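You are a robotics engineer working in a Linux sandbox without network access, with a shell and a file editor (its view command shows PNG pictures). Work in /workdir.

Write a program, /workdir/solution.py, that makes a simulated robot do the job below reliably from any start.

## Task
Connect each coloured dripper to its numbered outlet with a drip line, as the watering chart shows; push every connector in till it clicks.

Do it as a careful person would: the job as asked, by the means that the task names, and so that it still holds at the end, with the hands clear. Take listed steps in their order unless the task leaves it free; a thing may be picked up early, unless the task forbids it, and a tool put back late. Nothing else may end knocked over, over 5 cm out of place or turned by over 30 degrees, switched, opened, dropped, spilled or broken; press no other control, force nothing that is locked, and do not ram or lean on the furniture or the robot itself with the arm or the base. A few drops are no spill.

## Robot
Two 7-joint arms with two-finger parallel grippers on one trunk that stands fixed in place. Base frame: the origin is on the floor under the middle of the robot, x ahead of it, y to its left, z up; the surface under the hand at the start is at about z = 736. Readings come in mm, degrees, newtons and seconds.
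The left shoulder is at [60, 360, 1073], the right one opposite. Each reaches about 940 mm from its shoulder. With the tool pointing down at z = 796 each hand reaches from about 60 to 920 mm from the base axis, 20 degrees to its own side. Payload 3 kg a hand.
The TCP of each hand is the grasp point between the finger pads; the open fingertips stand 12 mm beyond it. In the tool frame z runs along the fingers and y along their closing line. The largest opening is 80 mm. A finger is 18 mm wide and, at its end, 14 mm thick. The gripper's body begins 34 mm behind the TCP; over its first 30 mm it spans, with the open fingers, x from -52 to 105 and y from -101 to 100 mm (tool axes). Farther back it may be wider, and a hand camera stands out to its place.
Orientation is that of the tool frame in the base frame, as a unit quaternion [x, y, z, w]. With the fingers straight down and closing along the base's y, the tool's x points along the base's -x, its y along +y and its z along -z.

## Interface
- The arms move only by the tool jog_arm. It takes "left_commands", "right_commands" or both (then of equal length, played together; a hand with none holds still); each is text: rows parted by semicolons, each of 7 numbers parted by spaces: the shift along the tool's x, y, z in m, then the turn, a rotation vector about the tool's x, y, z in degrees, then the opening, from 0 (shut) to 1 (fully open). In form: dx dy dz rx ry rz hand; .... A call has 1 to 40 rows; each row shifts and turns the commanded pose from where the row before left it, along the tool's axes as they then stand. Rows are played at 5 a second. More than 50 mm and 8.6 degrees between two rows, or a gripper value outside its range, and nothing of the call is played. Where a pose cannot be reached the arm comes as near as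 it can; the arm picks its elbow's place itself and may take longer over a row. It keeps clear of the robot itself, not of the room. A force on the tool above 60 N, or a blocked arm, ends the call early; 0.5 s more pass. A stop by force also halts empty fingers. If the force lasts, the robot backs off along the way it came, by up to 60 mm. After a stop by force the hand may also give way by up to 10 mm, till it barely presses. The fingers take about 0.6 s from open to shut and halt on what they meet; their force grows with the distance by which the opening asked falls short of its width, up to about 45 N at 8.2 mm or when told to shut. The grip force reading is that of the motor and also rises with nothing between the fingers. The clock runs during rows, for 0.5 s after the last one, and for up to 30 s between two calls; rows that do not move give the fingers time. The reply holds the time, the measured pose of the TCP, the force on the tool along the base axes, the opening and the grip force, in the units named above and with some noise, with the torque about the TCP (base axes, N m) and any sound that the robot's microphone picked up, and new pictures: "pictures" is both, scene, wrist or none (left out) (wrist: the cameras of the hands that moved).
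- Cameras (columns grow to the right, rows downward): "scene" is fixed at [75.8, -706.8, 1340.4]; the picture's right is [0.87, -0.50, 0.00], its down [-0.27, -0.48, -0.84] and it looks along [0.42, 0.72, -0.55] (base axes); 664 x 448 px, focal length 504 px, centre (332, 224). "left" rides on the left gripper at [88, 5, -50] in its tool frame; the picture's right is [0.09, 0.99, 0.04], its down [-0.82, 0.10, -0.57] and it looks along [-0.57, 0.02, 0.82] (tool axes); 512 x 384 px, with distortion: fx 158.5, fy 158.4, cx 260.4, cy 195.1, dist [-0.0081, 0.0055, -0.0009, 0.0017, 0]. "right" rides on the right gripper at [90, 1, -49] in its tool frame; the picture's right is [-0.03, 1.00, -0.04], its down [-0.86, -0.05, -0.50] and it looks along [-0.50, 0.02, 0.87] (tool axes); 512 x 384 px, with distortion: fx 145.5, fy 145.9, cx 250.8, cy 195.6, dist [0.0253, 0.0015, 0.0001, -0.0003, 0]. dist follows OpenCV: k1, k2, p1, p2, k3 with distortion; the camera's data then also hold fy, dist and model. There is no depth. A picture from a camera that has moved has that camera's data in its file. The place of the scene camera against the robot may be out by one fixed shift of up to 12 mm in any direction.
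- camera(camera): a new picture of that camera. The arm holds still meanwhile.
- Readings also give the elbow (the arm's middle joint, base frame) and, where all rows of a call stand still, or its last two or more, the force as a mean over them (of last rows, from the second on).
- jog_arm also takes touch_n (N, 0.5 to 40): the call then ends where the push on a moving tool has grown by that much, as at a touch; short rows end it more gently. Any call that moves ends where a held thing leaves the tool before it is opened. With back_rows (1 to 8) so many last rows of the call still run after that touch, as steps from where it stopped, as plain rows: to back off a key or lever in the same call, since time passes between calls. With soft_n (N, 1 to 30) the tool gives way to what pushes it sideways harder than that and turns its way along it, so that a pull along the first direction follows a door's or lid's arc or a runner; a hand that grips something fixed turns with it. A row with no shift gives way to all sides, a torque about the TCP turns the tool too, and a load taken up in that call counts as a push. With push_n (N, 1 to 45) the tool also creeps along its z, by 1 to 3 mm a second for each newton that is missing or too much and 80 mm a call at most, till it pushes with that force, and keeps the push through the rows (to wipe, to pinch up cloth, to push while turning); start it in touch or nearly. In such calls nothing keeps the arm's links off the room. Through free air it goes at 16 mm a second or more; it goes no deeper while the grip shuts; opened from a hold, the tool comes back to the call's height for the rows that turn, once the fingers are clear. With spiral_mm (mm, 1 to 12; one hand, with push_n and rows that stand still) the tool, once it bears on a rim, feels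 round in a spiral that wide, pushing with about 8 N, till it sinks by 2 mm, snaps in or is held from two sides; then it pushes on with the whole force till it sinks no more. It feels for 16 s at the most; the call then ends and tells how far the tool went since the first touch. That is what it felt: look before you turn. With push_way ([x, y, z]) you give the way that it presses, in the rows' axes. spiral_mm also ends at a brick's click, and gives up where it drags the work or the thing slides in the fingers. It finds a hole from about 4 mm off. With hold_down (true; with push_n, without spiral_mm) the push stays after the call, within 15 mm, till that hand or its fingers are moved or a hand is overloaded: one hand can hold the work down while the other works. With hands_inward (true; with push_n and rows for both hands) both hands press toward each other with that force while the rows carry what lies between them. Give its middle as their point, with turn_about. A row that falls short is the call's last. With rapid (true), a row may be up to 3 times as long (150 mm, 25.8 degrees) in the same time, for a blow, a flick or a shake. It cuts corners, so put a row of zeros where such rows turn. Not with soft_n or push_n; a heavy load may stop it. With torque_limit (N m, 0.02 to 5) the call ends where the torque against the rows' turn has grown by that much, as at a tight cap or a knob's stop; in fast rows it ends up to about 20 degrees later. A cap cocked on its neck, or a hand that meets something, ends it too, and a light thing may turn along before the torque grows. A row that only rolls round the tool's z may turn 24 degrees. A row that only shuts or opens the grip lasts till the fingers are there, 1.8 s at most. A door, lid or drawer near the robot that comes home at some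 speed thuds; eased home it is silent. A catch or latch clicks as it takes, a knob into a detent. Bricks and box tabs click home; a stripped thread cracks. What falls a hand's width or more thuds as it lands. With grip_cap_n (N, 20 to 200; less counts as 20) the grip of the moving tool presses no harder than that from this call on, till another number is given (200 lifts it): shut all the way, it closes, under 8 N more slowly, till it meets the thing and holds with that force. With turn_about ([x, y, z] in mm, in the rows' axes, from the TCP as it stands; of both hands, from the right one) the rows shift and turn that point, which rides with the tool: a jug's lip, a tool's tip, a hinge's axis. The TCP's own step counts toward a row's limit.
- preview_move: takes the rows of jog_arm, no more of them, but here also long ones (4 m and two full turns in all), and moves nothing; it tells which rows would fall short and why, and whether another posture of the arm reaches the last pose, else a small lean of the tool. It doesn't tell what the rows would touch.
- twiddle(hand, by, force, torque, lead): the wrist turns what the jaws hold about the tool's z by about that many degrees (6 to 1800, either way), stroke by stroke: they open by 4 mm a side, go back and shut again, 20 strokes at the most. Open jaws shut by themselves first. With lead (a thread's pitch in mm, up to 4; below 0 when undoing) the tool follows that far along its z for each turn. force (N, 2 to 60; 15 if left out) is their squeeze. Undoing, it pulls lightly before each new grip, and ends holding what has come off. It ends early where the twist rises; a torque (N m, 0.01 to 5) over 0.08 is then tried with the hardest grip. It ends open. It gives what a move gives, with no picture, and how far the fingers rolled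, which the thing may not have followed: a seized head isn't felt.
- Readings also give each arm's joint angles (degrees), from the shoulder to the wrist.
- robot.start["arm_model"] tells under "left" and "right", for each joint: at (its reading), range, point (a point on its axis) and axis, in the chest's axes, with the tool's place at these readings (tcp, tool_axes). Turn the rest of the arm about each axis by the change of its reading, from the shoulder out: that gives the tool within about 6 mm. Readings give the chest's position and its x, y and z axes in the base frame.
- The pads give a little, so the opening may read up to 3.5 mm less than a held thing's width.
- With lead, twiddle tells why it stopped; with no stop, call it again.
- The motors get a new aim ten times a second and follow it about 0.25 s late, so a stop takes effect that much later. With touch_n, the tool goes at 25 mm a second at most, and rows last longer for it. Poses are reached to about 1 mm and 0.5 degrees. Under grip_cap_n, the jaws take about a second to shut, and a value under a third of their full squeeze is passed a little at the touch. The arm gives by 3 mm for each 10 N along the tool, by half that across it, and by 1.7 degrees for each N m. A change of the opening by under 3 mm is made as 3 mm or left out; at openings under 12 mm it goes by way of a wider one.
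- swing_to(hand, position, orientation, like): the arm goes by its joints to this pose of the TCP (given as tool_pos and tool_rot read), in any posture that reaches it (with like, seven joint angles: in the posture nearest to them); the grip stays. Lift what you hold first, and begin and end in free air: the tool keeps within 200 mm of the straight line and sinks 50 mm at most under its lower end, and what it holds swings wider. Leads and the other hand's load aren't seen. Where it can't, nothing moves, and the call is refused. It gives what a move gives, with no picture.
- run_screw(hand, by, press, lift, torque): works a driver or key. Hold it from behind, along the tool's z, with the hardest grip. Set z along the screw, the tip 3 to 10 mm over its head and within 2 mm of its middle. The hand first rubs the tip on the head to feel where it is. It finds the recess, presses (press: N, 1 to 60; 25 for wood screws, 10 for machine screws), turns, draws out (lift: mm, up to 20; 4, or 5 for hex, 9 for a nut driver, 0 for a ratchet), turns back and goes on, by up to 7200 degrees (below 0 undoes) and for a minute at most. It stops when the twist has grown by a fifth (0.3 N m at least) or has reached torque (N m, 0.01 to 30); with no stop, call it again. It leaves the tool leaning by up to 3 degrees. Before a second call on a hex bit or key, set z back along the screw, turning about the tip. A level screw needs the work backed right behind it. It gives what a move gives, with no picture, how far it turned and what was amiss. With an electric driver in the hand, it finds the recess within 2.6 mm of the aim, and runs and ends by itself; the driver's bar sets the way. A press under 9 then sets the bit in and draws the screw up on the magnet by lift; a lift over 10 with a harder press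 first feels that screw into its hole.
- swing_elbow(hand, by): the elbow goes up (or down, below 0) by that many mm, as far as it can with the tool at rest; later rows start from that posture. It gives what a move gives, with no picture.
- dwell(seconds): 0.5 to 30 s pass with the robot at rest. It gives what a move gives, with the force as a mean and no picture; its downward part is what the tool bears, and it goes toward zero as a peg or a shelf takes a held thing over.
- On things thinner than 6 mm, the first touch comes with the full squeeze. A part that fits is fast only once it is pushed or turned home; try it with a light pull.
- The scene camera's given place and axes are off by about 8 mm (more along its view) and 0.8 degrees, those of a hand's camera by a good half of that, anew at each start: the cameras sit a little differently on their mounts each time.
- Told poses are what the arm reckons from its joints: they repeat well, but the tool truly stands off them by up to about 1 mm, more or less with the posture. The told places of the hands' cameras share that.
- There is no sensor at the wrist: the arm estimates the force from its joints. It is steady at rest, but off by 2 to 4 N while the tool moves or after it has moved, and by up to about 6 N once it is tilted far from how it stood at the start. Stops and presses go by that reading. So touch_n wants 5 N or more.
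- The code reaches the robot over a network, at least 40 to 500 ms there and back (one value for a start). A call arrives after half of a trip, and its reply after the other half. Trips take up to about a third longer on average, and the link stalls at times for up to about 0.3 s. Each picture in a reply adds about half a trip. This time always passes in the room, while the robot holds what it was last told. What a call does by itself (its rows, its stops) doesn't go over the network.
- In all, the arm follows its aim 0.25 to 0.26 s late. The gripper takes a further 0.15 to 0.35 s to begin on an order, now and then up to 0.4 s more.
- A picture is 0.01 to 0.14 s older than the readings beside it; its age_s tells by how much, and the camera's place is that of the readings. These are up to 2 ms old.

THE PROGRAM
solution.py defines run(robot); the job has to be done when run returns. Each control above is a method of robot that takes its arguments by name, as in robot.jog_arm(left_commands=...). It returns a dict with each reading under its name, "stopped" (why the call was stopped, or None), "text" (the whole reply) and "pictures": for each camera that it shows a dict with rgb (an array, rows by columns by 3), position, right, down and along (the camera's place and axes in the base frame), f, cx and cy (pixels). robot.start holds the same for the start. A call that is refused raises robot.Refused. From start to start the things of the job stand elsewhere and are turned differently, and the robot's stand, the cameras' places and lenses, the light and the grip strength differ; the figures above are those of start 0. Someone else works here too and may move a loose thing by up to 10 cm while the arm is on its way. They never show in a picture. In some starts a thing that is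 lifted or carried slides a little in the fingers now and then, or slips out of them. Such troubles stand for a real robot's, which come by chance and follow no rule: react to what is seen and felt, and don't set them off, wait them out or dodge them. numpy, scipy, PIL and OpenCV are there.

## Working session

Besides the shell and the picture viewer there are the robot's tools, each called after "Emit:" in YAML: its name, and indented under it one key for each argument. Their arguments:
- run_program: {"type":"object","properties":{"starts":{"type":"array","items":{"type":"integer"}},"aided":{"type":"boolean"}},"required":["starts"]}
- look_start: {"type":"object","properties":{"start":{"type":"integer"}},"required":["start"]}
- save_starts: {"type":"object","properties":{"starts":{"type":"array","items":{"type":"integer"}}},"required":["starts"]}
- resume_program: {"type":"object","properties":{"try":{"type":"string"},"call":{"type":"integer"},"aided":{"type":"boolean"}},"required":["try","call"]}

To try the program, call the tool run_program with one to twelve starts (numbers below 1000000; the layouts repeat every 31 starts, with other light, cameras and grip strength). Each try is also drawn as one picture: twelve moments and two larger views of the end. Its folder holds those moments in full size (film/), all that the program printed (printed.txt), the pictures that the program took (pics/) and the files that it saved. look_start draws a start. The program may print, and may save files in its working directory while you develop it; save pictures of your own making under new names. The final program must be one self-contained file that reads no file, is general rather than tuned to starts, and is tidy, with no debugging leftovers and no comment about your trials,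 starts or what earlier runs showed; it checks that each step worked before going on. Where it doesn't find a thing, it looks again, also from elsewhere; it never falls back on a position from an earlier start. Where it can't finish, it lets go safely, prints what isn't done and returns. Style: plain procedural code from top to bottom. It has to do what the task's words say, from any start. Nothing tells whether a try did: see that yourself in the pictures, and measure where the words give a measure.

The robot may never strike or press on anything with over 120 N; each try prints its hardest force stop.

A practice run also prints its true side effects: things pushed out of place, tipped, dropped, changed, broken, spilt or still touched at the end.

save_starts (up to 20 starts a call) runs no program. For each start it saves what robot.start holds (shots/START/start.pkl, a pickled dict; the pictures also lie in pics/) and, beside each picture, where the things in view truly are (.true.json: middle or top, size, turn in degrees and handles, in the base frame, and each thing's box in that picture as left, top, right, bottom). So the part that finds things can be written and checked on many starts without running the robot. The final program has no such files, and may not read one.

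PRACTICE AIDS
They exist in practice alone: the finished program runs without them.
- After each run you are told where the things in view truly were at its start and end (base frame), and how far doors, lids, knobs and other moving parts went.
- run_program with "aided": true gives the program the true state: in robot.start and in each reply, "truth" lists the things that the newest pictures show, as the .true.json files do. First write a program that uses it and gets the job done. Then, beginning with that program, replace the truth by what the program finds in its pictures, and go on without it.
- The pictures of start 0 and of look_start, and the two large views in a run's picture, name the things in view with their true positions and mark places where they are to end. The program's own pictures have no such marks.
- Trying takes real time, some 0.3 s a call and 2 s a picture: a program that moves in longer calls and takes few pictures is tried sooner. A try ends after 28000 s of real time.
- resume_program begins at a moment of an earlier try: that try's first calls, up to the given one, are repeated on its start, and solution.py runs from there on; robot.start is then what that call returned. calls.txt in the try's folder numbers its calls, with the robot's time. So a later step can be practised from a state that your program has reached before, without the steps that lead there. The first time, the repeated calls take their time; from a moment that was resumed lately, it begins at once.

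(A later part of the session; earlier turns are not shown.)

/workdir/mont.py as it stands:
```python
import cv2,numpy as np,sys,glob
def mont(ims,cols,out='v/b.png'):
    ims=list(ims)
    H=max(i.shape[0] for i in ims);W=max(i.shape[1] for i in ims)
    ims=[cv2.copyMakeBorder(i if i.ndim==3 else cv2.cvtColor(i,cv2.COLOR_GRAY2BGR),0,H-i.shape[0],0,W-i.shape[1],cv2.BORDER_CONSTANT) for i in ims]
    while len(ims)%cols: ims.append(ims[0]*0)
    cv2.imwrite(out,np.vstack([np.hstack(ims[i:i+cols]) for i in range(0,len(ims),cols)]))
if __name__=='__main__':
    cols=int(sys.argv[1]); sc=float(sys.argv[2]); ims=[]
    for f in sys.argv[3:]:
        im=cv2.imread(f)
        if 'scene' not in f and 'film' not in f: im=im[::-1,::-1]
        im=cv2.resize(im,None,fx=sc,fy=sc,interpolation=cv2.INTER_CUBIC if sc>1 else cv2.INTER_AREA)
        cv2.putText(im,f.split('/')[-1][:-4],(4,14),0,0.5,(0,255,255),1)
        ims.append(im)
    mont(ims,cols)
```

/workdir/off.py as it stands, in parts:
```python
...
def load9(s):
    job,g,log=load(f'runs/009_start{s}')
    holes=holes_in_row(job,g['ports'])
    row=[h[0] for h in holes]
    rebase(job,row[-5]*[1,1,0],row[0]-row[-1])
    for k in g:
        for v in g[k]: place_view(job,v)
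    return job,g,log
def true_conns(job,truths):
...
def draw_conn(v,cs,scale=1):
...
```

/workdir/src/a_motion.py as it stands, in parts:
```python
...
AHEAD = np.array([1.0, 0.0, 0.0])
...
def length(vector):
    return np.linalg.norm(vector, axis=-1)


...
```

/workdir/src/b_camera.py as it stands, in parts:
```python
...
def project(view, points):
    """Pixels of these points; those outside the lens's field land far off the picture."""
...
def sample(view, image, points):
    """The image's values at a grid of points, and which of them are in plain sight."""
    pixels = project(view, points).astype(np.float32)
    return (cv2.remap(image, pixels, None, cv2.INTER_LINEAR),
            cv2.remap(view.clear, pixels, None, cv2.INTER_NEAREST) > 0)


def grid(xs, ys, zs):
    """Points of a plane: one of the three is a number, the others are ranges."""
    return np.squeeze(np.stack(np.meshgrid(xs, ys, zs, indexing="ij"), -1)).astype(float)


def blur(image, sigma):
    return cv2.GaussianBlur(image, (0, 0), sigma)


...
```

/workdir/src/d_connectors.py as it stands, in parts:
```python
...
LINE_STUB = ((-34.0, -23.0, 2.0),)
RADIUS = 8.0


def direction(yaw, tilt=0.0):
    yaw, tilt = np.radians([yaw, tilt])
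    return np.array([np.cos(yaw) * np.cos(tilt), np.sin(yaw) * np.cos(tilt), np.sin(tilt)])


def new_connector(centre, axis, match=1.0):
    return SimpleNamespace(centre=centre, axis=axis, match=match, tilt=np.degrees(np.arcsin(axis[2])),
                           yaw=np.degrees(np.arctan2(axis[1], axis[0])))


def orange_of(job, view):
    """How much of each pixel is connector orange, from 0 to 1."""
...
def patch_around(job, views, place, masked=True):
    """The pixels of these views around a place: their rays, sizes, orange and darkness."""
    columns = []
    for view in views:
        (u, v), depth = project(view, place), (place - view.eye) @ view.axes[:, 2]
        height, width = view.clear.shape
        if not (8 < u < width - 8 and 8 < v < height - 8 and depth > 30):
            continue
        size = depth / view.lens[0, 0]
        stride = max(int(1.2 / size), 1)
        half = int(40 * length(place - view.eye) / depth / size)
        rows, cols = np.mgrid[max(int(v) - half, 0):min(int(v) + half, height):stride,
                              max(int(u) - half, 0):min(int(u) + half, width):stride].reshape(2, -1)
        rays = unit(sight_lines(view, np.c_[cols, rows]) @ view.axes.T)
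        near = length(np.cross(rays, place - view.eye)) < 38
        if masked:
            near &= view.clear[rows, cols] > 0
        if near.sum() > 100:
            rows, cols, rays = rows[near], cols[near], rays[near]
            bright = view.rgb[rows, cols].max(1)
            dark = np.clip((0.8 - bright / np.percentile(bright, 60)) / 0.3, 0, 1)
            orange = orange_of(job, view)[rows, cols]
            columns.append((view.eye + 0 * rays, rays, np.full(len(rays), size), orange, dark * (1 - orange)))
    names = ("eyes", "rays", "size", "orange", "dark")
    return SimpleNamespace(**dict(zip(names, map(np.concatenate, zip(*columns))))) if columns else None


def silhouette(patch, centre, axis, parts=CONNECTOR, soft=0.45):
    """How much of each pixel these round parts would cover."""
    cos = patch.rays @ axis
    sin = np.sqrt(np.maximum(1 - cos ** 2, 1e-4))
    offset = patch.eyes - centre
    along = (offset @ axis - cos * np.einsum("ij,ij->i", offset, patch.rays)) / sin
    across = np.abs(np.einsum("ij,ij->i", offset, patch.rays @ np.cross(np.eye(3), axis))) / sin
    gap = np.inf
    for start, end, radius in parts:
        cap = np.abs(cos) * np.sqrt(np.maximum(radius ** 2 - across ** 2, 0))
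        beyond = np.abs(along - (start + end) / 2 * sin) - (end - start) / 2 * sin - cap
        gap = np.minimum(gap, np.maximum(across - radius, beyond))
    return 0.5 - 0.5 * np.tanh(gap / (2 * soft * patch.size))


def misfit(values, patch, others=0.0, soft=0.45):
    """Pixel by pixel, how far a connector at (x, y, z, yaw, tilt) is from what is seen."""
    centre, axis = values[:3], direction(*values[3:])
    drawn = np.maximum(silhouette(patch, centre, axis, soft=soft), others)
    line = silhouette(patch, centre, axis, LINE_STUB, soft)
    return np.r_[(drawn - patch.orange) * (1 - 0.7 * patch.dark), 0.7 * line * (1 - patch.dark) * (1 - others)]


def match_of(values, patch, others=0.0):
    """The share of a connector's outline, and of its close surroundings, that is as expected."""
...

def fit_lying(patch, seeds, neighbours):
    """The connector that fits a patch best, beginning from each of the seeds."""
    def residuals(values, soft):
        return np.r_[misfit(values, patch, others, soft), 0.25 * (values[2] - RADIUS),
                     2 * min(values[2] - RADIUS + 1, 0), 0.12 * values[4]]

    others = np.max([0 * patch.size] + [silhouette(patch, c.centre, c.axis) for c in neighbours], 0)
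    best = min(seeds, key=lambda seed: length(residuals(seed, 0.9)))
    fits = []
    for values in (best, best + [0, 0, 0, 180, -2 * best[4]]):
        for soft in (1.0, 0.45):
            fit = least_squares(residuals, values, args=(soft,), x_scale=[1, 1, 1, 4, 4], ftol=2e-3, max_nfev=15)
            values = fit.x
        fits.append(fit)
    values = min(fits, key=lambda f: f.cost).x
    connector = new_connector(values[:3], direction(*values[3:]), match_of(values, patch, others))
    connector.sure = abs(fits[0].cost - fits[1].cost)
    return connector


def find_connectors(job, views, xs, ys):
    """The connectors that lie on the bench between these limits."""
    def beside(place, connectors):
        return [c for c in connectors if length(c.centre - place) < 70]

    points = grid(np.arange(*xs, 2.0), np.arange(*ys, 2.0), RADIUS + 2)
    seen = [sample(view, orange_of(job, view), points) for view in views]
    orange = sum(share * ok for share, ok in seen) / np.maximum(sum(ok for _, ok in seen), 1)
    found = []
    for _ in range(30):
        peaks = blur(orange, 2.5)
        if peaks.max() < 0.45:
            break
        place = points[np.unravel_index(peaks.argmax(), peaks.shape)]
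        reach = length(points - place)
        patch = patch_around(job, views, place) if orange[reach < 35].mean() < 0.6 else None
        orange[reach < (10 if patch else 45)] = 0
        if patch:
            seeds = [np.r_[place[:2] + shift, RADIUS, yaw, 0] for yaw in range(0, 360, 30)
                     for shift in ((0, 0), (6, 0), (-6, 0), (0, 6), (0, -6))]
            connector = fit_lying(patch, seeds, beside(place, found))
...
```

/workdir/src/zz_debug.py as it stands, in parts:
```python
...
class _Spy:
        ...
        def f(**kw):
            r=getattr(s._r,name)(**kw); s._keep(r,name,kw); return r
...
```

```bash
cd /workdir && python3 - <<'EOF'
s=open('src/d_connectors.py').read()
s=s.replace('''    names = ("eyes", "rays", "size", "orange", "dark")
    return SimpleNamespace(**dict(zip(names, map(np.concatenate, zip(*columns))))) if columns else None
''','''    pixels = dict(zip(("eyes", "rays", "size", "orange", "dark"), map(np.concatenate, zip(*columns))))
    return SimpleNamespace(views=len(columns), **pixels)
''')
s=s.replace("return 0.5 - 0.5 * np.tanh(gap / (2 * soft * patch.size))","return 0.5 - 0.5 * np.tanh((gap / patch.size - COLOUR_BLEED) / (2 * soft))")
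s=s.replace("RADIUS = 8.0\n","RADIUS = 8.0\nCOLOUR_BLEED = 0.3              # pixels by which orange spreads beyond an edge\n")
s=s[:s.index("def fit_lying")]
s+='''def fit_lying(patch, seeds, neighbours):
    """The connector that fits a patch best, either way round; flat on the bench is likeliest."""
    def residuals(values, soft):
        raised = np.array([values[2] - RADIUS, values[4] / 3])
        return np.r_[misfit(values, patch, others, soft), raised / (1 + raised ** 2) ** 0.25]

    others = np.max([0 * patch.size] + [silhouette(patch, c.centre, c.axis) for c in neighbours], 0)
    best = min(seeds, key=lambda seed: length(residuals(seed, 0.9)))
    fits = []
    for values in (best, best + [0, 0, 0, 180, -2 * best[4]]):
        for soft in (1.0, 0.45):
            fit = least_squares(residuals, values, args=(soft,), x_scale=[1, 1, 1, 4, 4], ftol=2e-3, max_nfev=15)
            values = fit.x
        fits.append(fit)
    values = min(fits, key=lambda f: f.cost).x
    return new_connector(values[:3], direction(*values[3:]), match_of(values, patch, others))


def fit_near(patch, expected, spread):
    """The connector that fits a patch, about that far (x, y, z, yaw, tilt) from the expected one."""
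    def residuals(steps, soft):
        return np.r_[misfit(start + steps * spread, patch, soft=soft), 2 * steps]

    start, steps = np.r_[expected.centre, expected.yaw, expected.tilt], np.zeros(5)
    if not patch.views:
        return new_connector(expected.centre, expected.axis, 0.0)
    for soft in (2.0, 0.45):
        steps = least_squares(residuals, steps, args=(soft,), ftol=1e-4, max_nfev=25).x
    values = start + steps * spread
    return new_connector(values[:3], direction(*values[3:]), match_of(values, patch))


def find_connectors(job, views, xs, ys):
    """The loose connectors between these limits that two or more of the views show."""
    def beside(place, connectors):
        return [c for c in connectors if length(c.centre - place) < 70]

    def blank(connector):
        along = np.clip((points - connector.centre) @ connector.axis, -9, 9)
        orange[length((points - connector.centre - along[..., None] * connector.axis)[..., :2]) < 11] = 0

    points = grid(np.arange(*xs, 2.0), np.arange(*ys, 2.0), [RADIUS + 2, 30, 50])
    seen = [[sample(view, orange_of(job, view), points[:, :, k]) for k in range(3)] for view in views]
    shares, ok = np.array(seen).transpose(2, 0, 3, 4, 1)
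    orange = ((shares * ok).sum(0) - (shares * ok).max(0)) / np.maximum(ok.sum(0) - 1, 1)
    found, plugged = [], [seated(job, port) for port in job.plugged]
    for _ in range(40):
        peaks = blur(np.ascontiguousarray(orange), 2.5) * [1, 0.85, 0.8]
        if peaks.max() < 0.35:
            break
        place = points[np.unravel_index(peaks.argmax(), peaks.shape)]
        orange[length(points - place) < 11] = 0
        patch = patch_around(job, views, place)
        neighbours = beside(place, found + plugged)
        core = silhouette(patch, place, AHEAD, ((-6, 6, 6),)) if patch.views > 1 else None
        if core is None or sum(silhouette(patch, c.centre, c.axis) @ core for c in neighbours) > 0.5 * core.sum():
            continue
        seeds = [np.r_[place[:2] + shift, place[2] - 2, yaw, 0] for yaw in range(0, 360, 30)
                 for shift in ((0, 0), (6, 0), (-6, 0), (0, 6), (0, -6))]
        connector = fit_lying(patch, seeds, neighbours)
        if connector.match > 0.2:
            found.append(connector)
            blank(connector)
    for k, connector in enumerate(found):
        neighbours = beside(connector.centre, found[:k] + found[k + 1:] + plugged)
        patch = patch_around(job, views, connector.centre)
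        if neighbours and patch.views:
            found[k] = fit_lying(patch, [np.r_[connector.centre, connector.yaw, connector.tilt]], neighbours)
    return [connector for connector in found if connector.match > 0.55]


def seated(job, port):
    """A connector as it sits when pushed home in this port."""
    return new_connector(job.ports[port] - 11.5 * AHEAD, AHEAD)


def darkness(views, points):
    """How dark these points are against the bench around them, from 0 to 1."""
    middle = points.reshape(-1, 3).mean(0)
    around = grid(middle[0] + np.arange(-60, 40, 4), middle[1] + np.arange(-60, 60, 4), 0)
    total, count = 0.0, 1e-6
    for view in views:
        bench, bench_ok = sample(view, view.rgb.max(2), around)
        bright, ok = sample(view, view.rgb.max(2), points)
        if bench_ok.any():
            total = total + ok * np.clip((0.85 - bright / np.percentile(bench[bench_ok], 65)) / 0.45, 0, 1)
            count = count + ok
    return total / count


def line_behind(views, connector):
    """Points every 4 mm along the first 140 mm of a connector's line: the darkest smooth bend."""
    steps = np.arange(1, 36) / 35
    shapes = np.array(list(itertools.product((-6, 0, 6), range(-150, 151, 10), range(-100, 101, 10))))
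    headings = np.radians(connector.yaw + 180 + shapes @ [steps ** 0, steps, steps ** 2 - steps])
    tail = (connector.centre - 22 * connector.axis) * [1, 1, 0] + [0, 0, 4]
    points = tail + 4 * np.cumsum(np.stack([np.cos(headings), np.sin(headings), 0 * headings], -1), 1)
    score = np.average(darkness(views, points), 1, 1.5 - steps) - np.abs(shapes).sum(1) / 1500
    return points[score.argmax()]


'''
open('src/d_connectors.py','w').write(s)
EOF
cat > t1.py <<'EOF'
from off import *
import time
E=[];ims=[]
for s in (4,5,8,9,13,19,20,5000):
    job,g,log=load9(s); job.plugged=set()
    views=g['survey']
    t=time.time()
    cs=find_connectors(job,views,(-300,110),(-660,510))
    T=true_conns(job,[v.truth for v in views])
    print(s,len(cs),len(T),round(time.time()-t,1),'match',np.array([c.match for c in cs])*100)
    for c in cs:
        t=min(T,key=lambda t:length(t[0]-c.centre))
        e=np.r_[c.centre-t[0],abs(c.tilt)-(90-t[2])]
        E.append(e)
        if length(e[:3])>2.5: print('   ',c.centre,e)
    if s in (5,13,20,9):
        v=views[0]; im=draw_conn(v,cs,1.5)
        for c in cs:
            for p in project(v,line_behind(views,c))[::2]: cv2.circle(im,tuple((p*1.5).astype(int).tolist()),1,(0,255,255),-1)
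        ims.append(im[::-1,::-1])
E=np.array(E); print(np.median(E,0),np.percentile(np.abs(E),80,axis=0))
mont(ims,2)
EOF
python3 t1.py
```

```text
4 10 10 1.9 match [86.4 87.8 86.8 86.5 85.1 86.7 86.6 86.3 84.8 83.8]
    [-107.8 -293.6    7.5] [ 1.8  2.7  1.3 11.1]
5 10 10 1.7 match [88.3 87.7 89.1 88.3 89.1 87.9 86.8 86.6 87.9 88.5]
8 10 10 1.9 match [88.2 86.5 86.8 86.3 84.7 86.3 87.5 86.8 83.8 86.7]
    [-58.2 215.6   8.3] [-1.9 -1.5  0.6  2.4]
9 10 10 1.6 match [87.7 88.7 87.1 87.5 88.8 87.5 89.4 88.3 86.  87.3]
    [-10.6 247.    4.2] [ 0.   0.7 -3.1  2.3]
13 10 10 2.1 match [86.4 87.7 89.5 88.9 88.3 90.5 86.  88.  87.1 59.9]
    [  36.2 -353.6    5. ] [ 0.9 -1.1 -2.3 12. ]
19 9 10 2.2 match [91.3 90.7 88.  89.1 88.7 91.1 83.6 87.2 88. ]
20 9 10 1.4 match [89.8 86.6 87.1 85.2 87.6 87.5 90.2 87.3 89.6]
5000 10 10 1.7 match [89.4 87.6 89.7 89.7 89.5 91.2 87.5 89.6 88.6 89.8]
[-0.1  0.4  0.3  1.2] [0.8 1.3 1.1 2.7]
```

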